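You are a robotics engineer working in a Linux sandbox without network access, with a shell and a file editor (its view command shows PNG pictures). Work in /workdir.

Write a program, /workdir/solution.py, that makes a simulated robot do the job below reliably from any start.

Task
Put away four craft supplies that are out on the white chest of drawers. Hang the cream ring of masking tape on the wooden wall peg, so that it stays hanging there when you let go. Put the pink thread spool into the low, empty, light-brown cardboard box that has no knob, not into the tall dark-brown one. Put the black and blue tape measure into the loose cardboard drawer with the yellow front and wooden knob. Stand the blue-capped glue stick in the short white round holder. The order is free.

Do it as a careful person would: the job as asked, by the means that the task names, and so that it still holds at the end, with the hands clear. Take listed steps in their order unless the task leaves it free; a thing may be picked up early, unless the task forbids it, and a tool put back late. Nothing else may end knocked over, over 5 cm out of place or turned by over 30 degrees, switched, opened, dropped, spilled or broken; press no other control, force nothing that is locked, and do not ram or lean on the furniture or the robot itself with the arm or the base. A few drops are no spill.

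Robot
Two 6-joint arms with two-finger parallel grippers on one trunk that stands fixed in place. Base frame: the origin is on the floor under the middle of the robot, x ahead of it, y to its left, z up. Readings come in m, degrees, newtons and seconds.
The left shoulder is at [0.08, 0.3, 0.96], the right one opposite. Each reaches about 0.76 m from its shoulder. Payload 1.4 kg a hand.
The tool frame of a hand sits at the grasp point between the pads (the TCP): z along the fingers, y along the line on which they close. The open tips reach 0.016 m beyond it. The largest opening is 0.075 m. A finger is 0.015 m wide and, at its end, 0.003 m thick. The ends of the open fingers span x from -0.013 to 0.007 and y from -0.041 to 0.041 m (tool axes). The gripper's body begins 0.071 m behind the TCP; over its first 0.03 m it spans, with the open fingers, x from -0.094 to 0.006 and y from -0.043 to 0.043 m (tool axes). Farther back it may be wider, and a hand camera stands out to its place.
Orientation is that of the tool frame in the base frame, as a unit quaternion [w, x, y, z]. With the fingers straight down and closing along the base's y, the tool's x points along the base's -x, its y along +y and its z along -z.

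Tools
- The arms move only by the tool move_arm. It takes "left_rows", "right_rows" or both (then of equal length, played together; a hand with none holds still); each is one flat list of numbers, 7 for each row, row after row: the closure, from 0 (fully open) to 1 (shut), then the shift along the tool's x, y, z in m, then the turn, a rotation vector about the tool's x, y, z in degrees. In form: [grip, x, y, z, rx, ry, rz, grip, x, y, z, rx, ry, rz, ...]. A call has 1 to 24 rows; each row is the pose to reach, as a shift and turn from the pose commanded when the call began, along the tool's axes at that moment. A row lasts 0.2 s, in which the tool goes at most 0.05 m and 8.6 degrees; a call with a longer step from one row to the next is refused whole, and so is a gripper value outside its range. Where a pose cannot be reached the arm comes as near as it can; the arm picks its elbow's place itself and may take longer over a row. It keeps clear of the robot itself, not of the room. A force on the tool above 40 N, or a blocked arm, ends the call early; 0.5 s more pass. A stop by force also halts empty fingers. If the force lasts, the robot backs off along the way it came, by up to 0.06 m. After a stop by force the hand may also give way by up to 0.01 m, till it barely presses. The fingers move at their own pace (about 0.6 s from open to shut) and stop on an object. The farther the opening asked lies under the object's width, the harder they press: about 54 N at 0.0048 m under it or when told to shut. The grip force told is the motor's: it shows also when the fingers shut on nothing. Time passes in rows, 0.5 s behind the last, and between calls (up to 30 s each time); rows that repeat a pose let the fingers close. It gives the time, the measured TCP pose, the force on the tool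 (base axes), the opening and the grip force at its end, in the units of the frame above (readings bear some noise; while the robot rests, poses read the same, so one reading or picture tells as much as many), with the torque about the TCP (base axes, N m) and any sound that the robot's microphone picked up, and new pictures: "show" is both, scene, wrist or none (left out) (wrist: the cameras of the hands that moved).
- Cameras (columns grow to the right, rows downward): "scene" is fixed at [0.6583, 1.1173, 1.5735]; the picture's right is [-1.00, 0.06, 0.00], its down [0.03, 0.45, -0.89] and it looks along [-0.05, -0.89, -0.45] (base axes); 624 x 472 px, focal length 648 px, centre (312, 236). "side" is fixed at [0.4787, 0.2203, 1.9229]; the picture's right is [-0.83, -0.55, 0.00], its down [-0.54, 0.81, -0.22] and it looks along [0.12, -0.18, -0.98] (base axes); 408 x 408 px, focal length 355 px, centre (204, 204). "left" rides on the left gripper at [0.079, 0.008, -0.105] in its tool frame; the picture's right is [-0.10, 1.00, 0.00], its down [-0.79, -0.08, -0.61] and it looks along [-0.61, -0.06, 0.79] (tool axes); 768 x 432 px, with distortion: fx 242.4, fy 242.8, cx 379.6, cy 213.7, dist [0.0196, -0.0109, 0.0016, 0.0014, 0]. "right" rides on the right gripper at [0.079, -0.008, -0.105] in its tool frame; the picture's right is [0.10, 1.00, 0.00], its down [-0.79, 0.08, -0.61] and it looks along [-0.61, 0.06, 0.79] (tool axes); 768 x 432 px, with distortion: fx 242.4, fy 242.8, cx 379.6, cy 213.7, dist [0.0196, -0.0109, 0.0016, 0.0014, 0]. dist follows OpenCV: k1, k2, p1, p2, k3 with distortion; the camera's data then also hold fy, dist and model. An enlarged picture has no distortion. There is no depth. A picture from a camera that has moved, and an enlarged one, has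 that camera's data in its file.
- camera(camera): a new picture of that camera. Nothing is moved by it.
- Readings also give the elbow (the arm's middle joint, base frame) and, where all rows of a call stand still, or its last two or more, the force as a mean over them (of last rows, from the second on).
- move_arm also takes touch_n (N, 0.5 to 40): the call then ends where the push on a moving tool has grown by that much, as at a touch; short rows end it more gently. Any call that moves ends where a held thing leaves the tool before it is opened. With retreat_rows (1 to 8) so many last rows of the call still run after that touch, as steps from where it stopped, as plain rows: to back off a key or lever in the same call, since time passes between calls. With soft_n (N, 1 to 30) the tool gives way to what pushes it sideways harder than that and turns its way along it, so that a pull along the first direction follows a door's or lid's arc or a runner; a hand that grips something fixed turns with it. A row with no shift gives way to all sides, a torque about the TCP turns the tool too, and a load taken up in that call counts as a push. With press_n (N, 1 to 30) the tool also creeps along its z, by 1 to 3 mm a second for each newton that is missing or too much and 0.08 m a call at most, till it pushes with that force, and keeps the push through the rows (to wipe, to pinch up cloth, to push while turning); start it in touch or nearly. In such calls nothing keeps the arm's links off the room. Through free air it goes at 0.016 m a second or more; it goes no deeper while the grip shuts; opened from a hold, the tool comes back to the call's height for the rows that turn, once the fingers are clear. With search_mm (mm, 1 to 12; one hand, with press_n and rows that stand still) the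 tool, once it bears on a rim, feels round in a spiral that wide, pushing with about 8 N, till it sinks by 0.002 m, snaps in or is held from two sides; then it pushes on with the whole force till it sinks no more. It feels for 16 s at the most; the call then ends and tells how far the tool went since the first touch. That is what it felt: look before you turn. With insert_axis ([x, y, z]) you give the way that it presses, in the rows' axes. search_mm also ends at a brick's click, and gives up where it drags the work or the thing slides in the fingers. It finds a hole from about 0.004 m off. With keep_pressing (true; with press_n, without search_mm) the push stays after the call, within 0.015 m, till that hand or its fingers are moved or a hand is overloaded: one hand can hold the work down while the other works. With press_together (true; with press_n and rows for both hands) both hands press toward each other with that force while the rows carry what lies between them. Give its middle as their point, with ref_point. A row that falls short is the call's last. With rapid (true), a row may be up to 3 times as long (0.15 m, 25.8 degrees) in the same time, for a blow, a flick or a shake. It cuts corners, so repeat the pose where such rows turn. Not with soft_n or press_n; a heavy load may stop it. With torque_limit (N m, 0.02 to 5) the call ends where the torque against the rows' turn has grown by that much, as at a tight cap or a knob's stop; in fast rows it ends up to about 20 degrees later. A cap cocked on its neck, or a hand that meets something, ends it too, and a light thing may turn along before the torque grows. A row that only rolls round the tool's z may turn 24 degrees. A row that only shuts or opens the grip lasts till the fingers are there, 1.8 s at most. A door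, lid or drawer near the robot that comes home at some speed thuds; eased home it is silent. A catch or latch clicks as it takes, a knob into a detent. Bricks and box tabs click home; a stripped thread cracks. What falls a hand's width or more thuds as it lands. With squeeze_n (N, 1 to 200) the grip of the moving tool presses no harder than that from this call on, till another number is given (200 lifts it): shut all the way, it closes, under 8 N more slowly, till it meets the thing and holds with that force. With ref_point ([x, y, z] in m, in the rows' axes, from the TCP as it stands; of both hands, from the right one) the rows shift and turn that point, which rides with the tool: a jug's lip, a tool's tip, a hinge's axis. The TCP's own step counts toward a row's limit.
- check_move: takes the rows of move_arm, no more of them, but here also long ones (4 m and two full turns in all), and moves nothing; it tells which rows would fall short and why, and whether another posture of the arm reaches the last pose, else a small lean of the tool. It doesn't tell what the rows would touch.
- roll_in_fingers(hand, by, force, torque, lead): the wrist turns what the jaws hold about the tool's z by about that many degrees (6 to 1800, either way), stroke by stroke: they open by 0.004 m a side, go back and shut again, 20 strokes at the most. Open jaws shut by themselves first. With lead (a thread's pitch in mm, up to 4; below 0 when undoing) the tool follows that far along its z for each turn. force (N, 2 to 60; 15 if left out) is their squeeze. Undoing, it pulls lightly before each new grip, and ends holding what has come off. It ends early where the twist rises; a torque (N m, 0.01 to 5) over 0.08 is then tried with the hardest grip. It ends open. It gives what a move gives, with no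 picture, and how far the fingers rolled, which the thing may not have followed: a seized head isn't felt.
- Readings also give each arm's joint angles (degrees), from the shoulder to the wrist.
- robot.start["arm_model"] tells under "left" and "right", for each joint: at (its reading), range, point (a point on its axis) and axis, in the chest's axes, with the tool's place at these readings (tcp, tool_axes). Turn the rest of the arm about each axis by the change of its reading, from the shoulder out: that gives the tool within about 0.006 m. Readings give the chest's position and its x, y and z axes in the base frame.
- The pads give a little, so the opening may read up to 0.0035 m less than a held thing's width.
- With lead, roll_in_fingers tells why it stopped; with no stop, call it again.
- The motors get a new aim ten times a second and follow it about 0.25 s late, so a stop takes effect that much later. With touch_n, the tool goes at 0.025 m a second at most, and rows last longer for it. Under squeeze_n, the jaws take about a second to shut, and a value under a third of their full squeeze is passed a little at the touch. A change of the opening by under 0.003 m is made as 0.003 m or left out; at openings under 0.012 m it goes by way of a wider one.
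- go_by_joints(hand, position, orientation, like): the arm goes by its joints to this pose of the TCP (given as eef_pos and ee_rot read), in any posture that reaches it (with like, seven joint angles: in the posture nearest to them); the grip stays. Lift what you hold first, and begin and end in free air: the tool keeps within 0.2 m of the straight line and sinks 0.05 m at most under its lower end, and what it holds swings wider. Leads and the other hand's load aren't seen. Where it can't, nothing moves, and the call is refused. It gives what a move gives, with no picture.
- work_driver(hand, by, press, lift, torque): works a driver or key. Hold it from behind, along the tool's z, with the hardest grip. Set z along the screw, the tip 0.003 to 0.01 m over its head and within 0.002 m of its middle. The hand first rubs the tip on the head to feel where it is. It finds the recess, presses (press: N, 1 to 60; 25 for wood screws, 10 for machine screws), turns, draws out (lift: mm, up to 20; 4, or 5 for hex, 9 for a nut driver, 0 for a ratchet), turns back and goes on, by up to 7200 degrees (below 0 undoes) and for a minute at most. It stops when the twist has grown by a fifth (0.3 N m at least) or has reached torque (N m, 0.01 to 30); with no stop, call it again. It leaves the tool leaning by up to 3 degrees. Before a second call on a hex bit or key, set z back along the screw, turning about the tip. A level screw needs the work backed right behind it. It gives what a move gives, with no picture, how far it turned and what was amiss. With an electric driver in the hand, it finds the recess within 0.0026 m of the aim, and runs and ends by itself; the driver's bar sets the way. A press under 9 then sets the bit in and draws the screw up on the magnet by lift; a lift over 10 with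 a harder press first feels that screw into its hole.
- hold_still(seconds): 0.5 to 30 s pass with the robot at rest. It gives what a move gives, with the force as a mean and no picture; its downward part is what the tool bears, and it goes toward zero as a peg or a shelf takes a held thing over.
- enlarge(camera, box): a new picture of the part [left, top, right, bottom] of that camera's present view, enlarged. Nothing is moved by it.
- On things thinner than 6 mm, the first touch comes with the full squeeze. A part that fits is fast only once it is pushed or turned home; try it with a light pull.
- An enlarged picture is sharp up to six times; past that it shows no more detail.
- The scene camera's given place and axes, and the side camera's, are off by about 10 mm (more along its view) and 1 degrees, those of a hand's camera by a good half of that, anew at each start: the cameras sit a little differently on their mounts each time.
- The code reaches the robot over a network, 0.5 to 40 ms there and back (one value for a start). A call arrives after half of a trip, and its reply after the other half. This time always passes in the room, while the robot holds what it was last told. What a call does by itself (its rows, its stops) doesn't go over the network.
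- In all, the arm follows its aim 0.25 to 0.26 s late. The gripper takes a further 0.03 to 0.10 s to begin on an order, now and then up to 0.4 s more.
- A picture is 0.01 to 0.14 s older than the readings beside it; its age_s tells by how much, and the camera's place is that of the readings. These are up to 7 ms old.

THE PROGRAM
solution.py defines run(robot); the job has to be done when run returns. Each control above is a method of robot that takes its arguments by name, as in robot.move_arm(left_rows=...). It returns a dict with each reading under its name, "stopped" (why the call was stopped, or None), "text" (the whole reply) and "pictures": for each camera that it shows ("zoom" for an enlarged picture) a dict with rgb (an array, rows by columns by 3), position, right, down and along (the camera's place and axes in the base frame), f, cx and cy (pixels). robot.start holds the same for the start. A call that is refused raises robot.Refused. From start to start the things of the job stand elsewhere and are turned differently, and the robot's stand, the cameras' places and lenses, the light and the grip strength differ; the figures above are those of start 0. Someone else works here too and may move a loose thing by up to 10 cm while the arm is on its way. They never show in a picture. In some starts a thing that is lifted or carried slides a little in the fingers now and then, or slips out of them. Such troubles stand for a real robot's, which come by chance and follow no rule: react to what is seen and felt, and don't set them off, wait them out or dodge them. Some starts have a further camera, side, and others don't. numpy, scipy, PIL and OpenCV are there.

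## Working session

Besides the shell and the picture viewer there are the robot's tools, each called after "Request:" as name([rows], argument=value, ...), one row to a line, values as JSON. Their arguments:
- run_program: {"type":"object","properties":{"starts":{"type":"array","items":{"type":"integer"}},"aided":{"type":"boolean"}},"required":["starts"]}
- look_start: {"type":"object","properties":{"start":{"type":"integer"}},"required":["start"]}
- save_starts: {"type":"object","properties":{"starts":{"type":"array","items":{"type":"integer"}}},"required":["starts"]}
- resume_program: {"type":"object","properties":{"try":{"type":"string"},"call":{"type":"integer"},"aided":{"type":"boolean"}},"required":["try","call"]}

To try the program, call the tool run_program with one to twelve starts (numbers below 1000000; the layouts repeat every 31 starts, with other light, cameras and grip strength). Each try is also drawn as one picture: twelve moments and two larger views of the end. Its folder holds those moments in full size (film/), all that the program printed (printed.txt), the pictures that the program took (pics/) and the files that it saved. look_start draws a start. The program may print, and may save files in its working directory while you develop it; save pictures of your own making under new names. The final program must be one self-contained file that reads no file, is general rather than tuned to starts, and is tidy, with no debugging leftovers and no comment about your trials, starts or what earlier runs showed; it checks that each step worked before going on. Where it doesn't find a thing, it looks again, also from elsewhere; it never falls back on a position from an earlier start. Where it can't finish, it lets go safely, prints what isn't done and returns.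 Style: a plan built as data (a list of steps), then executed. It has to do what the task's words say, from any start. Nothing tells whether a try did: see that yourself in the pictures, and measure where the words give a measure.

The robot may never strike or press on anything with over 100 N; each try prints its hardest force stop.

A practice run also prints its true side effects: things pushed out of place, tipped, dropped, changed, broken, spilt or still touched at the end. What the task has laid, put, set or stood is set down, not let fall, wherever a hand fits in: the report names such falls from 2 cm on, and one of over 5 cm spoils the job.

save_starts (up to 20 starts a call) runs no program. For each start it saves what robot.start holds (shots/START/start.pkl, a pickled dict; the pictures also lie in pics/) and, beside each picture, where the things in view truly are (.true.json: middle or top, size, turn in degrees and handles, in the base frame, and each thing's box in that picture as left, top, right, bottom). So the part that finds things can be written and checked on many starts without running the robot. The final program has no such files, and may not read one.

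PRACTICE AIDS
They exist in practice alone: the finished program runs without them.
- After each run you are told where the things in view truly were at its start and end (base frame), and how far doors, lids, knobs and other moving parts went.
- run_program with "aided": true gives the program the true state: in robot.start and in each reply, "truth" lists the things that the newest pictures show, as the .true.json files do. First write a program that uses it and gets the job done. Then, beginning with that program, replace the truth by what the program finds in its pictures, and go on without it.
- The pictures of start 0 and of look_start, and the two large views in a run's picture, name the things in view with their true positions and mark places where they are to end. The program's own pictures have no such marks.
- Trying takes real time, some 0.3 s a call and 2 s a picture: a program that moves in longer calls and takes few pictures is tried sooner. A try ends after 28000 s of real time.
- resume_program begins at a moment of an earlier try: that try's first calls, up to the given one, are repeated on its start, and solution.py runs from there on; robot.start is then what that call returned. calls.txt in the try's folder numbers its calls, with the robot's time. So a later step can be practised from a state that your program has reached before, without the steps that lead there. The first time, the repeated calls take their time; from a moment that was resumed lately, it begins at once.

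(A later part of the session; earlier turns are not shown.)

```bash
cd /workdir && cat src/c_pic.py src/d_arm.py src/e_world.py
```

```text
# ---------------------------------------------------------------------------------------------
# Pictures and colours
# ---------------------------------------------------------------------------------------------

# Each colour as ranges of log(red / green), log(blue / green) and log(brightness), all taken
# against the white of the chest top.
COLOURS = {
    'white': [(-0.03, 0.03), (-0.04, 0.04), (-0.25, 1)],
    'grey': [(-0.03, 0.06), (-0.09, 0.03), (-1.0, 1)],
    'cream': [(0.01, 0.07), (-0.17, -0.09), (-0.9, 1)],
    'tan': [(0.14, 0.31), (-0.55, -0.25), (-1.9, -0.2)],
    'yellow': [(0.12, 0.21), (-0.80, -0.52), (-1.7, -0.2)],
    'blue': [(-0.50, -0.15), (0.30, 0.80), (-1.9, -0.2)],
    'sky': [(-0.22, -0.09), (0.04, 0.16), (-1.0, 0.1)],
    'pink': [(0.38, 0.70), (0.06, 0.30), (-1.7, -0.2)],
    'black': [(-0.04, 0.08), (-0.10, 0.08), (-9, -1.1)],
    'brown': [(0.35, 0.50), (-0.62, -0.38), (-1.8, -0.5)],
    'wood': [(0.21, 0.34), (-0.50, -0.30), (-1.7, -0.4)],
}
COLOUR_NAMES = list(COLOURS)
COLOUR_SLACK = (0.035, 0.045, 0.15)
OPPONENTS = np.float32([[1, 0, 1 / 3], [-1, -1, 1 / 3], [0, 1, 1 / 3]])
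NOTHING = -1
QUARTER_TURN = np.array([[0, 1], [-1, 0]])


def sample(image, pixels):
    """The image's values at pixel positions of any shape; beyond the border, the border's."""
    flat = pixels.reshape(-1, 2).astype(np.float32)
    padded = np.zeros((len(flat) // 1024 + 1, 1024, 2), np.float32)
    padded.reshape(-1, 2)[:len(flat)] = flat
    values = cv2.remap(image, padded, None, cv2.INTER_LINEAR, borderMode=cv2.BORDER_REPLICATE)
    return values.reshape(-1, *image.shape[2:])[:len(flat)].reshape(pixels.shape[:-1] + image.shape[2:])


class Picture:
    """A picture freed of distortion, colour cast and exposure."""

    def __init__(self, data):
        self.focal = np.array([data['f'], data.get('fy', data['f'])])
        self.centre = np.array([data['cx'], data['cy']]) - 0.5
        rgb = np.asarray(data['rgb'], np.float32)
        self.size = np.array(rgb.shape[1::-1])
        if 'dist' in data:
            K = np.vstack([np.column_stack([np.diag(self.focal), self.centre]), Z])
            maps = cv2.initUndistortRectifyMap(K, np.asarray(data['dist'], float), None, K, tuple(self.size), cv2.CV_32FC1)
            rgb = cv2.remap(rgb, *maps, cv2.INTER_CUBIC, borderMode=cv2.BORDER_REPLICATE).clip(0, 255)
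        self.rgb = cv2.GaussianBlur(rgb, (0, 0), 0.6)
        self.tone = np.log(self.rgb + 10) @ OPPONENTS
        self.tone -= self.white_point()
        self.level = cv2.GaussianBlur(self.rgb.mean(-1) + 10, (0, 0), 1)
        weighted = self.rgb @ OPPONENTS * np.float32([1.5, 1.5, 1])
        dx, dy = (cv2.Sobel(weighted, cv2.CV_32F, i, 1 - i, scale=1 / 8) for i in (1, 0))
        self.structure = np.dstack([dot(dx, dx), 2 * dot(dx, dy), dot(dy, dy)])
        self.maps = {}

    def white_point(self):
        tone, rgb = self.tone[::3, ::3].reshape(-1, 3), self.rgb[::3, ::3].reshape(-1, 3)
        neutral = norm(tone[:, :2]) < 0.25
        level = np.percentile(tone[neutral, 2], 96)
        unclipped = tone[neutral & (rgb.max(1) < 245)]
        bright = unclipped[unclipped[:, 2] >= np.percentile(unclipped[:, 2], 88)]
        return np.float32([*np.median(bright[:, :2], axis=0), level])

    def colour(self, index, blur=0):
        """How well each pixel agrees with a colour, from 0 to 1."""
        if (index, blur) not in self.maps:
            if blur:
                agreement = cv2.GaussianBlur(self.colour(index), (0, 0), blur)
            else:
                low, high = np.float32(COLOURS[COLOUR_NAMES[index]]).T
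                beyond = (self.tone - self.tone.clip(low, high)) / np.float32(COLOUR_SLACK)
                agreement = 1 / (1 + dot(beyond, beyond))
            self.maps[index, blur] = agreement
        return self.maps[index, blur]

    def agreement(self, colours, pixels, blur=0):
        """Agreement of pixels (first axis: as `colours`) with their colours; 0 for NOTHING."""
        result = np.zeros(pixels.shape[:-1], np.float32)
        for index in np.unique(colours[colours != NOTHING]):
            result[colours == index] = sample(self.colour(index, blur), pixels[colours == index])
        return result

    def colouring(self, bodies, name, outline):
        """The colours that a body should show at pixels spread over it, and the agreement with them."""
        low, high = outline.min(0), outline.max(0)
        pixels = np.mgrid[low[0]:high[0]:20j, low[1]:high[1]:20j].reshape(2, -1).T
        _, colours, owners = cast(bodies, self.rays(pixels))
        return np.column_stack([colours, self.agreement(colours, pixels)])[owners == list(bodies).index(name)]

    def contrast(self, pixels, direction):
        """How fast the picture changes at pixels along directions."""
        dx, dy = np.moveaxis(direction, -1, 0)
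        return np.sqrt(np.maximum(dot(sample(self.structure, pixels), np.stack([dx * dx, dx * dy, dy * dy], -1)), 0))

    def project(self, local):
        """Pixels of points given in the camera's frame."""
        return local[..., :2] / np.maximum(local[..., 2:], 1e-3) * self.focal + self.centre

    def rays(self, pixels):
        flat = (pixels - self.centre) / self.focal
        return unit(np.concatenate([flat, np.ones_like(flat[..., :1])], -1))

    def shows(self, pixels, border=4):
        return ((pixels > border) & (pixels < self.size - 1 - border)).all(-1)


def cast(bodies, rays):
    """Casts rays from the camera at bodies, given by name with their poses in the camera's frame.

    Gives for each ray the distance, the colour and the index of the body that it meets.
    """
    depth, colour, owner = np.full(len(rays), np.inf), np.full(len(rays), NOTHING), np.full(len(rays), NOTHING)
    for index, (name, T) in enumerate(bodies.items()):
        origin, local = place_of(inv(T)), rays @ T[:3, :3]
        for part in SHAPES[name]:
            toward = part.centre - origin
            ahead = np.maximum(local @ toward, 0)
            near = np.flatnonzero(toward @ toward - ahead ** 2 < part.radius ** 2)
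            if len(near):
                distance, lined = part.hit(origin, local[near])
                closer = distance < depth[near]
                near = near[closer]
                depth[near], owner[near] = distance[closer], index
                colour[near] = np.where(lined[closer], COLOUR_NAMES.index(part.lining), COLOUR_NAMES.index(part.colour))
    return depth, colour, owner


class Outline:
    """The edges that the wanted bodies should show in a picture, as sample points."""

    def __init__(self, picture, bodies, wanted):
        self.picture = picture
        found = [(name, part.outline(place_of(inv(bodies[name])))) for name in wanted for part in SHAPES[name]]
        owner = np.concatenate([np.full(len(edges), list(bodies).index(name)) for name, edges in found])
        own = np.concatenate([edges for _, edges in found])
        T = np.array(list(bodies.values()))[owner]
        local, along = np.einsum('nij,nkj->kni', T[:, :3, :3], own)
        local += place_of(T)
        pixel = picture.project(local)
        tangent = unit(picture.project(local + 1e-5 * along) - pixel)
        cells = np.column_stack([pixel // 3, np.abs(tangent[:, 0]) > 0.7, owner])
        keep = np.unique(cells, axis=0, return_index=True)[1]
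        self.whole = dict(zip(bodies, np.bincount(owner[keep], minlength=len(bodies))))
        keep = keep[(local[keep, 2] > 0.02) & picture.shows(pixel[keep])]
        keep = keep[cast(bodies, unit(local[keep]))[0] > norm(local[keep]) - 2.5 * MM]
        normal = tangent[keep] @ QUARTER_TURN
        sides = pixel[keep, None] + np.array([[-2], [2]]) * normal[:, None]
        _, colours, owners = (a.reshape(-1, 2) for a in cast(bodies, picture.rays(sides.reshape(-1, 2))))
        mine = owners == owner[keep, None]
        flip, real = ~mine[:, 0], mine.any(1)
        normal[flip], colours[flip] = -normal[flip], colours[flip, ::-1]
        keep = keep[real]
        self.owner = np.array(list(bodies))[owner[keep]]
        self.point, self.pixel, self.depth = own[keep, 0], pixel[keep], local[keep, 2]
        self.normal, (self.inside, outside) = normal[real], colours[real].T
        self.ending = np.where(self.inside != outside, self.inside, NOTHING)

    def __len__(self):
        return len(self.owner)

    def pixels(self, bodies):
        """Where the points show (points, guesses, 2) for stacks of guessed poses of the bodies."""
        local = np.zeros((len(next(iter(bodies.values()))), len(self), 3))
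        for name in set(self.owner):
            local[:, self.owner == name] = apply(bodies[name], self.point[self.owner == name])
        return self.picture.project(local).swapaxes(0, 1)

    def boundary(self, pixels, blur):
        """How well each point's colour ends there, for points put at pixels (points, guesses, 2)."""
        step = self.normal[:, None] * max(blur, 1.5)
        within, beyond = (self.picture.agreement(self.ending, pixels + s, blur) for s in (-step, step))
        return (within - beyond) * self.picture.shows(pixels, 0)

    def match(self, tolerance):
        """For each point the picture's most likely edge: its offset along the normal, and a weight."""
        picture, normal = self.picture, self.normal[:, None]
        steps = np.arange(-9, 10)
        pixels = self.pixel[:, None] + steps[:, None] * normal
        across = picture.contrast(pixels, normal)
        along = picture.contrast(pixels, normal @ QUARTER_TURN)
        clean = np.maximum((across - along) / sample(picture.level, pixels) - 0.008, 0)
        suit = clean / (clean + 0.04) * picture.shows(pixels, 2)
        suit *= np.maximum(*(picture.agreement(self.inside, pixels - k * normal) for k in (1.5, 2.5)))
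        suit *= 1 - 0.6 * picture.agreement(self.ending, pixels + 2.5 * normal)
        before, here, after = across[:, :-2], across[:, 1:-1], across[:, 2:]
        offset = steps[1:-1] + 0.5 * (before - after) / np.minimum(before - 2 * here + after, -1e-9)
        width = tolerance * self.blur()[:, None]
        weight = suit[:, 1:-1] * ((here > before) & (here >= after)) * np.exp(-0.5 * (offset / width) ** 2)
        best = np.arange(len(self)), weight.argmax(1)
        return offset[best].clip(-9, 9), weight[best]

    def blur(self):
        """How far off a true edge may lie, in pixels, through the picture's and the shape's flaws."""
        return np.hypot(0.8, 0.6 * MM * self.picture.focal[0] / self.depth)


# ---------------------------------------------------------------------------------------------
# The arms
# ---------------------------------------------------------------------------------------------

JOINTS = [0, 1, 3, 4, 5, 6]      # where the six real joints stand in the robot's lists
LEAST_BEND = 18 * DEG            # of the elbow
JAW_SPAN = 0.075


class Arm:
    """An arm's kinematics in the base frame.  A posture is its six joint angles."""

    def __init__(self, start, hand):
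        model = start['arm_model'][hand]
        trunk = frame(start['chest position'], *start['chest axes'])
        self.at, self.limits = (np.radians(model[key])[JOINTS] for key in ('at', 'range'))
        self.points = apply(trunk, np.array(model['point'])[JOINTS])
        self.axes = unit(np.array(model['axis'])[JOINTS]) @ trunk[:3, :3].T
        self.tool = trunk @ frame(model['tcp'], *model['tool_axes'])
        self.wrist = self.points[5] + self.axes[5] * ((self.points[4] - self.points[5]) @ self.axes[5])
        self.straight = self.at[2] - angle_about(self.axes[2], *np.diff(self.points[1:4], axis=0))

    def joint(self, index, change):
        T = turned(self.axes[index], change)
        T[..., :3, 3] = self.points[index] - T[..., :3, :3] @ self.points[index]
        return T

    def links(self, posture):
        """How each link has moved since the start."""
        return list(itertools.accumulate((self.joint(i, posture[..., i] - self.at[i]) for i in range(6)), np.matmul))

    def tool_at(self, posture):
        return self.links(posture)[-1] @ self.tool

    def posture_for(self, tool):
        """The posture that gives a tool pose, and its freedom: the angle left to the nearest limit."""
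        def carried(T, point):
            return T[..., :3, :3] @ point + place_of(T)
        points, axes = self.points, self.axes
        motion = tool @ inv(self.tool)
        swing = angle_about(axes[0], self.wrist - points[0], carried(motion, self.wrist) - points[0])
        motion = self.joint(0, -swing) @ motion
        pointing = motion[..., :3, :3] @ axes[5]
        wrist_axis = unit(np.cross(axes[3], pointing)) * np.sign(np.cross(axes[3], axes[5]) @ axes[4])
        pitch = angle_about(axes[3], axes[4], wrist_axis)
        reach = carried(motion, self.wrist) - points[1] - carried(turned(axes[3], pitch), self.wrist - points[3])
        upper, fore = points[2] - points[1], points[3] - points[2]
        cosine = (dot(reach, reach) - upper @ upper - fore @ fore) / (2 * norm(upper) * norm(fore))
        bend = np.arccos(cosine.clip(-1, 1))
        elbow = self.straight + bend - self.at[2]
        shoulder = angle_about(axes[1], upper + carried(turned(axes[2], elbow), fore), reach)
        hand = turned(axes[3], -pitch) @ motion
        wave = angle_about(axes[4], axes[5], hand[..., :3, :3] @ axes[5])
        roll = angle_about(axes[5], axes[4], (turned(axes[4], -wave) @ hand)[..., :3, :3] @ axes[4])
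        posture = self.at + np.stack([swing, shoulder, elbow, pitch - shoulder - elbow, wave, roll], -1)
        posture = (posture + np.pi) % (2 * np.pi) - np.pi
        freedom = np.minimum(posture - self.limits[:, 0], self.limits[:, 1] - posture).min(-1)
        return posture, np.minimum(freedom, bend - LEAST_BEND - np.maximum(cosine - 1, 0))


# ---------------------------------------------------------------------------------------------
# The world as the robot believes it to be.  Its frame has the origin at the front left corner
# of the chest top, x toward the wall, y to the left and z up.
# ---------------------------------------------------------------------------------------------

def doubt(shift, turn):
    """Standard deviations of a pose, given in millimetres and degrees."""
    return np.concatenate([np.broadcast_to(shift, 3) * MM, np.broadcast_to(turn, 3) * DEG])


STAND_DOUBT = doubt((30, 30, 4), (0.2, 0.2, 4))
SHOULDER_DOUBT = doubt(2, 0.3)
MOUNT_DOUBT = doubt((4, 4, 8), 0.6)
RESTING_DOUBT = doubt((4, 4, 0.5), (0.7, 0.7, 5))
PEG_DOUBT = doubt(10, 0.5)
LOOSE_DOUBT = doubt(4, 4)
HELD_DOUBT = doubt((2, 0.7, 2), (2, 4, 2))
JOINT_DOUBT = np.array([0.6, 0.6, 0.6, 2.2, 2.2, 2.2]) * DEG
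JOINT_PLAY = np.array([0.2, 0.2, 0.2, 0.5, 0.5, 0.5]) * DEG


@dataclass
class View:
    picture: Picture
    camera: np.ndarray       # its pose in the world
    hand: dict               # the poses of the hand's own parts and load in the camera's frame

    def __post_init__(self):
        pixels = np.mgrid[:self.picture.size[0]:4, :self.picture.size[1]:4].T
        depth = cast(self.hand, self.picture.rays(pixels.reshape(-1, 2)))[0]
        self.clear = np.isinf(depth).reshape(pixels.shape[:2]).astype(np.float32)

    def colour_at(self, points, colour):
        """How well points of the world show a colour; 0 where they are out of sight."""
        local = apply(inv(self.camera), points)
        pixels = self.picture.project(local)
        shown = self.picture.shows(pixels) * (local[..., 2] > 0.02) * sample(self.clear, pixels / 4)
        return sample(self.picture.colour(COLOUR_NAMES.index(colour), 1), pixels) * shown


class World:
    """A Kalman filter over the poses of all things and the errors of both arms and cameras."""

    def __init__(self, start):
        self.arms = {hand: Arm(start, hand) for hand in HANDS}
        self.posture, self.opening = {}, {}
        self.read(start)
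        self.last_seen_from = dict(self.posture)
        keys = ['stand', *itertools.product(HANDS, ('shoulder', 'joints', 'mount')), *KINDS]
        self.slots = {key: slice(6 * i, 6 * i + 6) for i, key in enumerate(keys)}
        self.state, self.cov = np.zeros(6 * len(keys)), np.zeros((6 * len(keys),) * 2)
        self.anchors, self.holders = {}, {}
        self.missing = set(KINDS)      # never seen yet, or no longer where they were
        self.stowed = set()            # put away, and so partly hidden
        self.put('stand', pose(-Z * CHEST_HEIGHT), STAND_DOUBT)
        for hand, arm in self.arms.items():
            camera = frame(*(start['pictures'][hand][key] for key in ('position', 'right', 'down', 'along')))
            self.put((hand, 'mount'), inv(arm.tool) @ camera, MOUNT_DOUBT)
            self.put((hand, 'shoulder'), pose(arm.points[0]), SHOULDER_DOUBT)
            self.put((hand, 'joints'), None, JOINT_DOUBT)

    def read(self, reply):
        for hand in HANDS:
            self.posture[hand] = np.radians(reply[f'{hand}_joint angles'])[JOINTS]
            self.opening[hand] = reply[f'{hand}_grip_width']

    def put(self, key, anchor, spread, holder=None):
        """Sets a pose afresh: in the world, or in the tool frame of the hand that holds the thing."""
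        slot = self.slots[key]
        self.state[slot] = self.cov[slot] = self.cov[:, slot] = 0
        self.anchors[key], self.holders[key] = anchor, holder
        self.missing.discard(key)
        self.loosen(key, spread)

    def loosen(self, key, spread):
        self.cov[self.slots[key], self.slots[key]] += np.diag(spread ** 2)

    def forget(self, name):
        del self.anchors[name], self.holders[name]
        self.missing.add(name)

    def things(self, holder=None):
        """The known things that a hand holds, or that no hand holds."""
        return [name for name in KINDS if name in self.anchors and self.holders[name] == holder]

    def pose_of(self, name):
        holder = self.holders[name]
        return self.tool(holder) @ self.estimate(name) if holder else self.estimate(name)

    def estimate(self, key, state=None):
        change = (self.state if state is None else state)[..., self.slots[key]]
        T = pose(turn=change[..., 3:]) @ self.anchors[key]
        T[..., :3, 3] = place_of(self.anchors[key]) + change[..., :3]
        return T

    def base(self, hand, state=None):
        shoulder = hand, 'shoulder'
        return self.estimate('stand', state) @ self.estimate(shoulder, state) @ inv(self.anchors[shoulder])

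    def tool(self, hand, state=None):
        errors = (self.state if state is None else state)[..., self.slots[hand, 'joints']]
        return self.base(hand, state) @ self.arms[hand].tool_at(self.posture[hand] + errors)

    def links(self, hand, posture):
        """How the links have moved into the world when the joints read `posture`."""
        return self.base(hand) @ self.arms[hand].links(posture + self.state[self.slots[hand, 'joints']])

    def posture_for(self, hand, tool):
        """What the joints read when the tool truly has a pose, and the freedom left there."""
        posture, freedom = self.arms[hand].posture_for(inv(self.base(hand)) @ tool)
        return posture - self.state[self.slots[hand, 'joints']], freedom

    def hand_parts(self, hand, state=None):
        to_camera = inv(self.estimate((hand, 'mount'), state))
        parts = {name: to_camera @ pose(Y * side * self.opening[hand] / 2) for name, side in FINGERS.items()}
        return {**parts, 'palm': to_camera, **{name: to_camera @ self.estimate(name, state) for name in self.things(hand)}}

    def camera(self, hand, state=None):
        return self.tool(hand, state) @ self.estimate((hand, 'mount'), state)

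    def scenery(self, camera, state=None):
        things = {name: inv(camera) @ self.estimate(name, state) for name in self.things() if name not in self.missing}
        return {'chest': inv(camera), **things}

    def bodies(self, hand, state=None):
        """Everything that a hand's camera may see, in the camera's frame."""
        return {**self.scenery(self.camera(hand, state), state), **self.hand_parts(hand, state)}

    def absorb(self, hand, picture):
        """Learns from a picture that the hand's camera has just taken."""
        moved_by = min(1, 0.1 + norm(self.posture[hand] - self.last_seen_from[hand]) / (60 * DEG))
        self.last_seen_from[hand] = self.posture[hand]
        self.loosen((hand, 'joints'), JOINT_PLAY * moved_by)
        self.loosen((hand, 'shoulder'), doubt(0.7, 0))
        self.fit(hand, picture, list(FINGERS))
        for name in self.things(hand):
            self.loosen(name, HELD_DOUBT / 3)
            self.fit(hand, picture, [name])
        self.fit(hand, picture, list(self.scenery(self.camera(hand))))
        return self.view(hand, picture)

    def view(self, hand, picture):
        return View(picture, self.camera(hand), self.hand_parts(hand))

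    def linearised(self, hand, picture, names, state):
        """The outline of some bodies, and how its points move along their normals with the state."""
        outline = Outline(picture, self.bodies(hand, state), names)
        pixels = outline.pixels(self.bodies(hand, state + 1e-5 * np.eye(len(state))))
        return outline, dot(pixels - outline.pixel[:, None], outline.normal[:, None]) / 1e-5

    def aligned(self, hand, picture, names):
        """The likely state that lays the bodies' outline roughly on the picture's colour boundaries."""
        outline, slopes = self.linearised(hand, picture, names, self.state)
        if len(outline) < 12:
            return self.state
        weights = 1 / np.sqrt([np.sum(outline.owner == name) for name in outline.owner])
        weights /= weights.sum()
        variances, axes = np.linalg.eigh(self.cov)
        root = axes * np.sqrt(variances.clip(0))
        _, scatter, ways = np.linalg.svd(np.sqrt(weights)[:, None] * slopes @ root, full_matrices=False)
        ways = ways[:6] @ root.T

        def cost(guesses, blur):
            pixels = outline.pixels(self.bodies(hand, self.state + guesses @ ways))
            return 0.002 * dot(guesses, guesses) - weights @ outline.boundary(pixels, blur)
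        blurs = [blur for blur in (12, 8, 8, 4, 4) if blur < 2 * scatter[0]] + [2, 2, 1]
        return self.state + evolve(cost, RANDOM.normal(0, 1.5, (500, 6)), blurs)[0] @ ways

    def fit(self, hand, picture, names):
        """Updates the filter with the edges of some bodies."""
        state = self.aligned(hand, picture, names)
        for tolerance in (2.5, 1.7, 1.2, 1):
            outline, slopes = self.linearised(hand, picture, names, state)
            offset, weight = outline.match(tolerance)
            crowd = np.array([weight[outline.owner == name].sum() for name in outline.owner])
            weight = weight / (5 + crowd / 15) / outline.blur() ** 2
            cov = np.linalg.solve(np.eye(len(state)) + self.cov @ (slopes.T * weight @ slopes), self.cov)
            state = self.state + cov @ slopes.T @ (weight * (offset + slopes @ (state - self.state)))
        self.state, self.cov = state, (cov + cov.T) / 2

    def find_chest(self, views):
        """Finds roughly where the robot stands, from the white of the chest top."""
        points, white = [], []
        for view in views:
            camera = inv(self.estimate('stand')) @ view.camera
            pixels = np.mgrid[8:view.picture.size[0]:16, 8:view.picture.size[1]:16].reshape(2, -1).T
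            rays = view.picture.rays(pixels) @ camera[:3, :3].T
            useful = (sample(view.clear, pixels / 4) > 0.9) & (rays[:, 2] < -0.2)
            points.append(place_of(camera) + rays[useful] * (CHEST_HEIGHT - camera[2, 3]) / rays[useful, 2:])
            white.append(sample(view.picture.colour(COLOUR_NAMES.index('white'), 2), pixels[useful]) - 0.35)

        def stand(guesses):
            return inv(pose(guesses * (1, 1, 0) + Z * CHEST_HEIGHT, guesses * Z))

        def cost(guesses, _):
            x, y, _ = apply(stand(guesses), np.vstack(points)).T
            return -np.concatenate(white) @ ((0 < x) & (x < CHEST_DEPTH) & (-CHEST_WIDTH < y) & (y < 0))
        best, _ = evolve(cost, RANDOM.uniform((0.15, -0.1, -0.3), (0.65, 0.7, 0.3), (1500, 3)), range(6))
        self.put('stand', stand(best), STAND_DOUBT)
```

```bash
cd /workdir && cat src/f_find.py src/g_plan.py src/h_steps.py
```

```text
# ---------------------------------------------------------------------------------------------
# Finding things, and checking that they are still where they were
# ---------------------------------------------------------------------------------------------

WELL_SHOWN = 0.4       # share of a thing's outline that a view must show to tell that it is gone
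GONE, FOUND, CERTAIN = 0.07, 0.13, 0.22      # scores of a supposed pose


def yaws(kind, rest, step):
    """The turns about the vertical, `step` degrees apart, in which a resting thing looks different."""
    return np.arange(0, max(kind.repeats if rest[2, 2] > 0.5 else 360, 1), step) * DEG


def middle_of(name, T):
    return apply(T, KINDS[name].centre[None])[..., 0, :]


class Finder:
    """Tests supposed poses of things against some views."""

    def __init__(self, world, views):
        self.world, self.views = world, views

    def outlines(self, name, T):
        for view in self.views:
            bodies = {**self.world.scenery(view.camera), **view.hand, name: inv(view.camera) @ T}
            outline = Outline(view.picture, bodies, [name])
            if len(outline) > 8:
                yield outline, view, bodies

    def evidence(self, name, T):
        """How much of a thing the views would show at T, and how well they bear out its edges and colours."""
        shown, edges, colours = 0, [np.zeros(3)], [np.zeros((0, 2))]
        for outline, view, bodies in self.outlines(name, T):
            shown = max(shown, len(outline) / outline.whole[name])
            edges.append(outline.match(1.5)[1])
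            colours.append(view.picture.colouring(bodies, name, outline.pixel))
        colour, agreement = np.vstack(colours).T
        groups = [agreement[colour == index] for index in np.unique(colour)]
        if not groups:
            return shown, 0
        colouring = np.average([np.log(group.mean()) for group in groups], weights=[min(len(group), 12) for group in groups])
        return shown, np.concatenate(edges).mean() * np.exp(colouring)

    def likely_places(self, name, rest):
        """Places on the chest top (for the peg: on the wall) at which the thing's telling colour shows."""
        kind = KINDS[name]
        if name == 'peg':
            places = np.mgrid[CHEST_DEPTH:1, -CHEST_WIDTH:0.3:0.01, 0.1:0.45:0.01]
        else:
            places = np.mgrid[0:CHEST_DEPTH:0.008, -CHEST_WIDTH:0:0.008, 0:1]
        places = np.moveaxis(places, 0, -1)
        marks = [places[..., None, :] + apply(turned(Z, yaw) @ rest, kind.marks) for yaw in yaws(kind, rest, 45)]
        score = sum(view.colour_at(np.array(marks), kind.mark) for view in self.views).mean(-1).max(0)
        peaks = (score == ndimage.maximum_filter(score, 7)) & (score > 0.4 * score.max())
        return places[peaks][np.argsort(-score[peaks])[:8]]

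    def settled(self, name, T, spread, blurs):
        """The pose near T at which the thing's outline best suits the views, and its cost."""
        outlines = list(self.outlines(name, T))
        if not outlines:
            return T, 0
        count = sum(len(outline) for outline, _, _ in outlines) + 20
        middle = pose(middle_of(name, T))

        def poses(guesses):
            return middle @ pose(guesses[..., :3], guesses[..., 3:]) @ inv(middle) @ T

        def cost(guesses, blur):
            stack = poses(guesses)
            return -sum(outline.boundary(outline.pixels({name: inv(view.camera) @ stack}), blur).sum(0)
                        for outline, view, _ in outlines) / count
        best, least = evolve(cost, RANDOM.normal(size=(200, 6)) * spread, blurs, keep=15, brood=120)
        return poses(best), least

    def sightings(self, name):
        """Resting poses at which a thing may be, each as (score, name, pose)."""
        kind = KINDS[name]
        spread = doubt((3, 8, 8), 0) if name == 'peg' else doubt((8, 8, 0), (0, 0, 10))
        for rest in (pose(), *kind.toppled):
            for place in self.likely_places(name, rest):
                tries = [self.settled(name, pose(place, Z * yaw) @ rest, spread, (3, 2)) for yaw in yaws(kind, rest, 30)]
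                for T, _ in sorted(tries, key=lambda attempt: attempt[1])[:2]:
                    T, _ = self.settled(name, T, spread / 3, (2, 1, 1, 0))
                    yield self.evidence(name, T)[1], name, T

    def is_free(self, name, T):
        """Whether a thing at T would stand clear of the things that are known to be there."""
        others = [other for other in self.world.things() if other != name and other not in self.world.missing]
        return Obstacles(self.world, others, fixtures=()).room(apply(T, KINDS[name].skin)) > -1 * MM

    def find(self, names, spread=RESTING_DOUBT):
        """Looks for things and enters those found, the surest first."""
        wanted = set(names)
        sightings = [sighting for name in names for sighting in self.sightings(name)]
        for score, name, T in sorted(sightings, key=lambda sighting: -sighting[0]):
            if name in wanted and score > FOUND and self.is_free(name, T):
                self.world.put(name, T, PEG_DOUBT if name == 'peg' else spread)
                wanted.remove(name)

    def review(self, names):
        """Checks that things are still where they were, and follows those that have been moved."""
        for name in names:
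            before = self.world.estimate(name)
            shown, score = self.evidence(name, before)
            if score > CERTAIN:
                self.world.missing.discard(name)
            elif shown > WELL_SHOWN or name in self.world.missing:
                better = [(new, T) for new, _, T in self.sightings(name) if new > max(FOUND, 1.5 * score)
                          and norm(place_of(T) - place_of(before)) < 0.15 and self.is_free(name, T)]
                if better:
                    self.world.put(name, max(better, key=lambda sighting: sighting[0])[1], RESTING_DOUBT)
                elif score < GONE:
                    self.world.missing.add(name)

    def follow(self, name, spread):
        """Follows a thing that may have slid or tipped a little, and gives the score of its pose."""
        before = self.world.pose_of(name)
        score = self.evidence(name, before)[1]
        for _ in range(3):
            T, _ = self.settled(name, before, spread, (6, 4, 4, 2))
            T, _ = self.settled(name, T, spread / 4, (2, 2, 1, 1, 0))
            new = self.evidence(name, T)[1]
            if new > max(1.3 * score, FOUND):
                hand, score = self.world.holders[name], new
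                self.world.put(name, inv(self.world.tool(hand)) @ T if hand else T, HELD_DOUBT, hand)
        return score


# ---------------------------------------------------------------------------------------------
# Room to move in
# ---------------------------------------------------------------------------------------------

AMPLE = 0.03      # more room than this counts for no more
FIXTURES = [
    block('white', (0, CHEST_DEPTH), (-CHEST_WIDTH, 0), (-0.2, 0)),      # the chest
    block('grey', (-0.3, 0.5), (-1, 0.5), (-0.3, -0.06)),                # its knobs, the bench, the stand
    block('grey', (CHEST_DEPTH, 0.7), (-1, 0.5), (-0.1, 0.7)),           # the wall
    block('wood', (0.2, 0.5), (-1, 0.1), (0.49, 0.7)),                   # the shelf
    block('black', (0.4, 0.5), (-1, -0.07), (0.3, 0.5)),                 # its brackets
    block('wood', (0, 0.35), (0.14, 0.5), (-0.1, 0.08)),                 # the press on the bench
    block('wood', (0.06, 0.23), (0.18, 0.5), (0, 0.23)),                 # its screw and handle
]


class Obstacles:
    def __init__(self, world, names, fixtures=FIXTURES):
        self.parts = [(part, pose()) for part in fixtures]
        self.parts += [(part, world.estimate(name)) for name in names for part in SHAPES[name]]

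    def distances(self, points, radii=0):
        """How far balls round the points (..., n, 3) are from the nearest obstacle, up to AMPLE."""
        flat, radii = points.reshape(-1, 3), np.broadcast_to(radii, points.shape[:-1]).ravel()
        lowest = flat[:, 2] - radii - AMPLE
        distances = np.full(len(flat), AMPLE)
        for part, T in self.parts:
            corners = apply(T, part.outer.corners)
            low, high = corners.min(0), corners.max(0)
            near = np.flatnonzero(lowest < high[2])
            for axis in range(3):
                near = near[np.abs(flat[near, axis] - (low + high)[axis] / 2) < (high - low)[axis] / 2 + radii[near] + AMPLE]
            distances[near] = np.minimum(distances[near], part.distance(apply(inv(T), flat[near])) - radii[near])
        return distances.reshape(points.shape[:-1])

    def room(self, points, radii=0):
        return self.distances(points, radii).min(-1)


def finger_points():
    """Points on the skin of the finger that opens toward +y, with the jaws shut."""
    tip, root = (part.outer.corners for part in SHAPES['finger+'])
    across = np.array([(0, 0, 1, 0), (1, 0, 0, 0), (0, 1, 0, 0), (0, 0, 0, 1), (0, 0.5, 0, 0.5)])
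    return np.vstack([np.linspace(across @ tip[:4], across @ tip[4:], 6).reshape(-1, 3),
                      np.linspace(across @ root[:4], across @ root[4:], 7)[1:].reshape(-1, 3)])


FINGER_POINTS = finger_points()
# Balls (x, y, z, radius in the tool frame) round a finger's foot, the palm, the motor and the camera.
FOOT_BALLS = np.array([(x, 15, -63, 11) for x in range(-86, 0, 14)]) * MM
HAND_BALLS = np.array([*((x, y, -81, 17) for x in (-80, -56, -32, -8) for y in (-29, 0, 29)),
                       *((-44, 0, z, 33) for z in (-120, -150, -180)),
                       *((x, 0, -120, 12) for x in (0, 20, 40, 60))]) * MM
CAMERA_BEHIND_LENS, CAMERA_RADIUS = 0.011, 0.021


def arm_room(world, hand, obstacles, postures, opening):
    """The room that an arm and its hand have in postures (guesses, n, 6), with the jaws at `opening`."""
    arm, links = world.arms[hand], world.links(hand, postures)
    tool = links[5] @ arm.tool
    finger = np.vstack([np.pad(FINGER_POINTS, ((0, 0), (0, 1))), FOOT_BALLS])
    finger = finger + np.multiply.outer(np.reshape(opening, (-1, 1, 1)), (0, 0.5, 0, 0))
    camera = apply(world.estimate((hand, 'mount')), -CAMERA_BEHIND_LENS * Z[None])
    balls = [(apply(tool, finger[..., :3] * (1, side, 1)), finger[0, 0, :, 3]) for side in (1, -1)]
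    for points, _ in balls:      # over the chest top the fingers make do with a third of the room
        points[..., 2] = np.minimum(3 * (points[..., 2] - 2 * MM), np.maximum(points[..., 2], 0.018))
    balls += [(apply(tool, HAND_BALLS[:, :3]), HAND_BALLS[:, 3]), (apply(tool, camera), [CAMERA_RADIUS]),
              (apply(links[2], np.linspace(arm.points[2], arm.points[3], 6)), [0.04] * 6),
              (apply(links[3], np.array([arm.points[4], 1.6 * arm.points[4] - 0.6 * arm.wrist])), [0.04] * 2)]
    points, radii = zip(*balls)
    return obstacles.room(np.concatenate(points, -2), np.concatenate(radii))


# ---------------------------------------------------------------------------------------------
# Planning how to take a thing, carry it and set it down
# ---------------------------------------------------------------------------------------------

IMPOSSIBLE = 50                          # the cost from which on a plan is not carried out
PAD = np.array([-3, 0, 3]) * MM          # the middle of the pads in the tool frame
APPROACH = 0.075                         # length of the straight way to a grasp
RELEASE_GAP = 5 * MM
FULL_TURN = (-4, 4)


def shortage(have, need, wish):
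    """The cost of having less than one wishes; below `need` it is IMPOSSIBLE."""
    return 3 * ((wish - have).clip(0) / wish) ** 2 + (have < need) * IMPOSSIBLE * (1 + (need - have) / wish)


def line(end, shift, count):
    """Poses (guesses, count, 4, 4) from `end` on along `shift`."""
    return shifted(end[:, None], shift[:, None] * np.linspace(0, 1, count)[:, None])


@dataclass
class Grip:
    """A way to pinch a thing: its width there and the ranges of the pinched point, in millimetres."""
    width: float
    x: tuple = (0, 0)
    y: tuple = (0, 0)
    z: tuple = (0, 0)
    spin: tuple = FULL_TURN      # of the whole grip about the thing's z
    turn: float = 0              # degrees from closing along the thing's y to closing along its z

    def bounds(self):
        pinched = np.array([self.x, self.y, self.z]) * MM
        return np.vstack([pinched, self.spin, (-1, 1), FULL_TURN, (0, 1), (4 * MM, 18 * MM)])

    def taking(self, T, choices):
        """For a thing at T: the tool's pose in the thing's frame, the way up from there, the opening."""
        spin, side, pitch, slant, gap = choices[:, 3:].T
        grasp = (turned(Z, spin) @ pose(choices[:, :3], X * self.turn * DEG) @ turned(Z, np.pi * (side > 0))
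                 @ turned(Y, np.pi + pitch) @ pose(-PAD))
        way = unit(Z * (1 - slant[:, None]) - (T @ grasp)[:, :3, 2] * slant[:, None])
        return grasp, APPROACH * way, np.minimum(self.width * MM + 2 * gap, JAW_SPAN)


def leaning(choices):
    yaw, toward, lean = choices[:, :3].T
    return turned(Z, toward) @ turned(Y, lean) @ turned(Z, yaw - toward)


@dataclass
class Into:
    """The goal of resting in an open container; `leans` are costs of leaning by 0, 45, 90 ... degrees."""
    name: str
    leans: tuple
    hover = 0.018

    def bounds(self):
        return np.array([FULL_TURN, FULL_TURN, (0, np.pi), (-0.025, 0.025), (-0.025, 0.025), (0, 0.035), (0, 1)])

    def setting(self, T, thing, grasp, choices):
        """For the container at T: the thing's last pose, the ways in and out, and what they cost."""
        lean, x, y, drop, slant = choices[:, 2:].T
        walls = SHAPES[self.name][0]
        rest = leaning(choices)
        lowest = apply(rest, KINDS[thing].corners)[..., 2].min(-1)
        place = np.stack([x, y, walls.cavity.corners[:, 2].min() + drop - lowest], -1)
        rest = T @ shifted(rest, place - middle_of(thing, rest) * (1, 1, 0))
        way = Z - (rest @ grasp)[:, :3, 2] * (1, 1, 0) * slant[:, None]
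        way *= np.maximum(walls.high[2] + 0.025 - self.hover - drop, 0.03)[:, None]
        cost = np.interp(lean, np.linspace(0, np.pi, len(self.leans)), self.leans) + 250 * drop + 20 * np.hypot(x, y)
        return rest, way, way + Z * self.hover, cost

    def holds(self, T, thing, thing_pose):
        middle = apply(inv(T), middle_of(thing, thing_pose)[None])
        return SHAPES[self.name][0].cavity.distance(middle)[0] < 0


@dataclass
class Onto:
    """The goal of a ring hanging on the peg."""
    name: str
    hover = 0.025
    LENGTH, RADIUS, BORE = 0.086, 0.006, 0.038

    def bounds(self):
        return np.array([FULL_TURN, FULL_TURN, (0, 30 * DEG), (0.025, 0.062)])

    def setting(self, T, thing, grasp, choices):
        lean, out = choices[:, 2:].T
        rest = T @ turned(Y, -90 * DEG) @ leaning(choices)
        axis, outward = rest[:, :3, 2], -T[:3, 0]
        upward = unit(Z - axis * axis[:, 2:])
        bearing = place_of(T) + outward * out[:, None] + Z * (self.RADIUS + KINDS[thing].centre[2] * np.abs(axis[:, 2:]))
        rest = shifted(rest, bearing - self.BORE * upward - middle_of(thing, rest))
        way = outward * (self.LENGTH - out + 0.04 + self.BORE * np.sin(lean))[:, None]
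        return rest, way, 0.07 * axis, 2 * (lean / (20 * DEG)) ** 2 + 2 * ((out - 0.035) / 0.025) ** 2

    def holds(self, T, thing, thing_pose):
        x, y, z = apply(inv(T), middle_of(thing, thing_pose)[None])[0]
        return -self.LENGTH + 0.008 < x < 0 and np.hypot(y, z) < self.BORE + 0.008


@dataclass
class Plan:
    hand: str
    grip: Grip
    take: np.ndarray       # the choices for Grip.taking
    put: np.ndarray        # the choices for the goal's setting
    cost: float


def drawn(bounds, count):
    """Random choices, of which a good share lie right on a lower bound."""
    low, high = bounds.T
    return RANDOM.uniform(low - 0.5 * (high - low) * (low == 0), high, (count, len(bounds))).clip(low, high)


class Planner:
    """Weighs the ways in which one hand may take a thing and bring it to its goal."""

    def __init__(self, world, hand, thing, goal, grip):
        self.world, self.hand, self.thing, self.goal, self.grip = world, hand, thing, goal, grip
        self.skin = KINDS[thing].skin
        self.all = Obstacles(world, world.things())
        self.others = Obstacles(world, [name for name in world.things() if name != thing])

    def judged(self, legs, cost):
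        """Adds the cost of legs, each (tool poses, opening, obstacles, needed room, the load's poses)."""
        solved = [self.world.posture_for(self.hand, tools) for tools, *_ in legs]
        cost = cost + sum(shortage(freedom.min(1), 0, 15 * DEG) for _, freedom in solved)
        worth = np.flatnonzero(cost < IMPOSSIBLE)
        worth = worth[np.argsort(cost[worth] + RANDOM.exponential(3, len(worth)))[:900]]
        crowding = np.full(len(cost), 10.0 * IMPOSSIBLE)
        crowding[worth] = 0
        for (_, opening, obstacles, need, loads), (postures, _) in zip(legs, solved):
            if len(worth):
                room = arm_room(self.world, self.hand, obstacles, postures[worth], opening[worth])
                crowding[worth] += shortage(room.min(1), 2 * MM, 0.018) + shortage(room[:, -1], 8 * MM, AMPLE) / 3
                room = self.others.room(apply(loads[worth], self.skin))
                crowding[worth] += shortage(room.min(1), need, 0.014)
        return cost + crowding

    def take_leg(self, choices):
        T = self.world.estimate(self.thing)
        grasp, way, opening = self.grip.taking(T, choices)
        tools = line(T @ grasp, way, 4)
        askew = np.abs(tools[:, 0, 2, 1])
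        return grasp, (tools, opening, self.all, -3 * MM, (tools @ inv(grasp)[:, None])[:, 1:]), 30 * askew ** 2 + 2 * IMPOSSIBLE * (askew > 0.5)

    def put_leg(self, grasp, choices):
        rest, way_in, way_out, cost = self.goal.setting(self.world.estimate(self.goal.name), self.thing, grasp, choices)
        loads = line(shifted(rest, Z * self.goal.hover), way_in, 5)
        tools = np.concatenate([line(rest @ grasp, way_out, 3), loads @ grasp[..., None, :, :]], 1)
        return (tools, np.full(len(rest), self.grip.width * MM + 2 * RELEASE_GAP), self.others, 1 * MM, loads), cost

    def whole(self):
        """The best plan for a thing that is not yet in the hand."""
        bounds = np.vstack([self.grip.bounds(), self.goal.bounds()])
        split = len(self.grip.bounds())

        def cost(guesses, _):
            take, put = np.split(guesses.clip(*bounds.T), [split], 1)
            grasp, first, take_cost = self.take_leg(take)
            second, put_cost = self.put_leg(grasp, put)
            swing = norm(turn_of(inv(first[0][:, 0]) @ second[0][:, 0]))
            return self.judged([first, second], take_cost + put_cost + 0.3 * swing)
        takes = drawn(self.grip.bounds(), 20000)
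        _, leg, costs = self.take_leg(takes)
        costs = self.judged([leg], costs)
        if costs.min() > 1.5 * IMPOSSIBLE:
            return Plan(self.hand, self.grip, None, None, costs.min())
        takes = takes[np.argsort(costs)[:np.clip(np.sum(costs < IMPOSSIBLE), 30, 300)]]
        guesses = np.hstack([RANDOM.choice(takes, 20000), drawn(self.goal.bounds(), 20000)])
        best, least = evolve(cost, guesses, range(12), keep=40, brood=300)
        return Plan(self.hand, self.grip, *np.split(best.clip(*bounds.T), [split]), least)

    def rest_of(self, plan):
        """The plan made anew for the thing as it now sits in the hand."""
        bounds, grasp = self.goal.bounds(), inv(self.world.estimate(self.thing))

        def cost(guesses, _):
            leg, put_cost = self.put_leg(grasp, guesses.clip(*bounds.T))
            swing = norm(turn_of(inv(self.world.tool(self.hand)) @ leg[0][:, 0]))
            return self.judged([leg], put_cost + 0.6 * swing)
        near = plan.put + RANDOM.normal(0, 0.03, (300, len(bounds))) * np.ptp(bounds, axis=1)
        best, least = evolve(cost, np.vstack([plan.put, near, drawn(bounds, 2000)]), range(8), brood=200)
        return Plan(self.hand, self.grip, plan.take, best.clip(*bounds.T), least)


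def route(world, hand, end):
    """Postures from the present one to `end` that keep the arm and its load clear, and the least room."""
    start, obstacles = world.posture[hand], Obstacles(world, world.things())
    load = [apply(world.estimate(name), KINDS[name].skin[::2]) for name in world.things(hand)]
    arm = world.arms[hand]
    share = np.linspace(0, 1, 21)[:, None]

    def paths(bends):
        bulge = 4 * share * (1 - share) * (bends[:, None, :6] + bends[:, None, 6:] * (2 * share - 1))
        return start + (end - start) * share + bulge

    def room(postures):
        tools = world.links(hand, postures)[5] @ arm.tool
        return np.min([arm_room(world, hand, obstacles, postures, world.opening[hand]),
                       *(obstacles.room(apply(tools, points)) for points in load)], axis=0)

    def cost(bends, _):
        postures = paths(bends)[:, 1:-1]
        cramped = (AMPLE - room(postures)) / AMPLE
        beyond = (np.abs(postures - arm.limits.mean(1)) - np.ptp(arm.limits, axis=1) / 2 + 3 * DEG).clip(0)
        straight = (arm.straight + LEAST_BEND - postures[..., 2]).clip(0)
        return (cramped ** 2 + 4 * cramped.clip(0.7) - 2.8).sum(1) + 30 * (beyond.sum(2) + straight).sum(1) + 2 * norm(bends)
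    bends = np.zeros(12)
    if cost(bends[None], None)[0] > 0.3:
        bends, _ = evolve(cost, np.vstack([bends, RANDOM.normal(0, 12 * DEG, (200, 12))]), range(8), keep=20, brood=100)
    path = paths(bends[None])
    return path[0], room(path)[0, 2:-2].min()


# ---------------------------------------------------------------------------------------------
# The job
# ---------------------------------------------------------------------------------------------

@dataclass
class Step:
    words: str
    thing: str
    goal: object
    grips: list
    squeeze: float      # newtons


STEPS = [
    Step('put the tape measure into the drawer', 'measure', Into('drawer', (0, 5, 2, 5, 5)),
         [Grip(32, x=(-8, 8), z=(36, 48), spin=(0, 0)),
          Grip(67, x=(-4, 4), y=(-5, 5), z=(33, 33), spin=(0, 0), turn=90)], 35),
    Step('stand the glue stick in the holder', 'glue', Into('holder', (0, 15, 99, 99, 99)), [Grip(24, z=(45, 87))], 25),
    Step('put the thread spool into the box', 'spool', Into('box', (0, 4, 1, 4, 0)), [Grip(30, z=(16, 28))], 25),
    Step('hang the masking tape on the peg', 'ring', Onto('peg'), [Grip(19, y=(47, 47), z=(18, 24))], 30),
]
```

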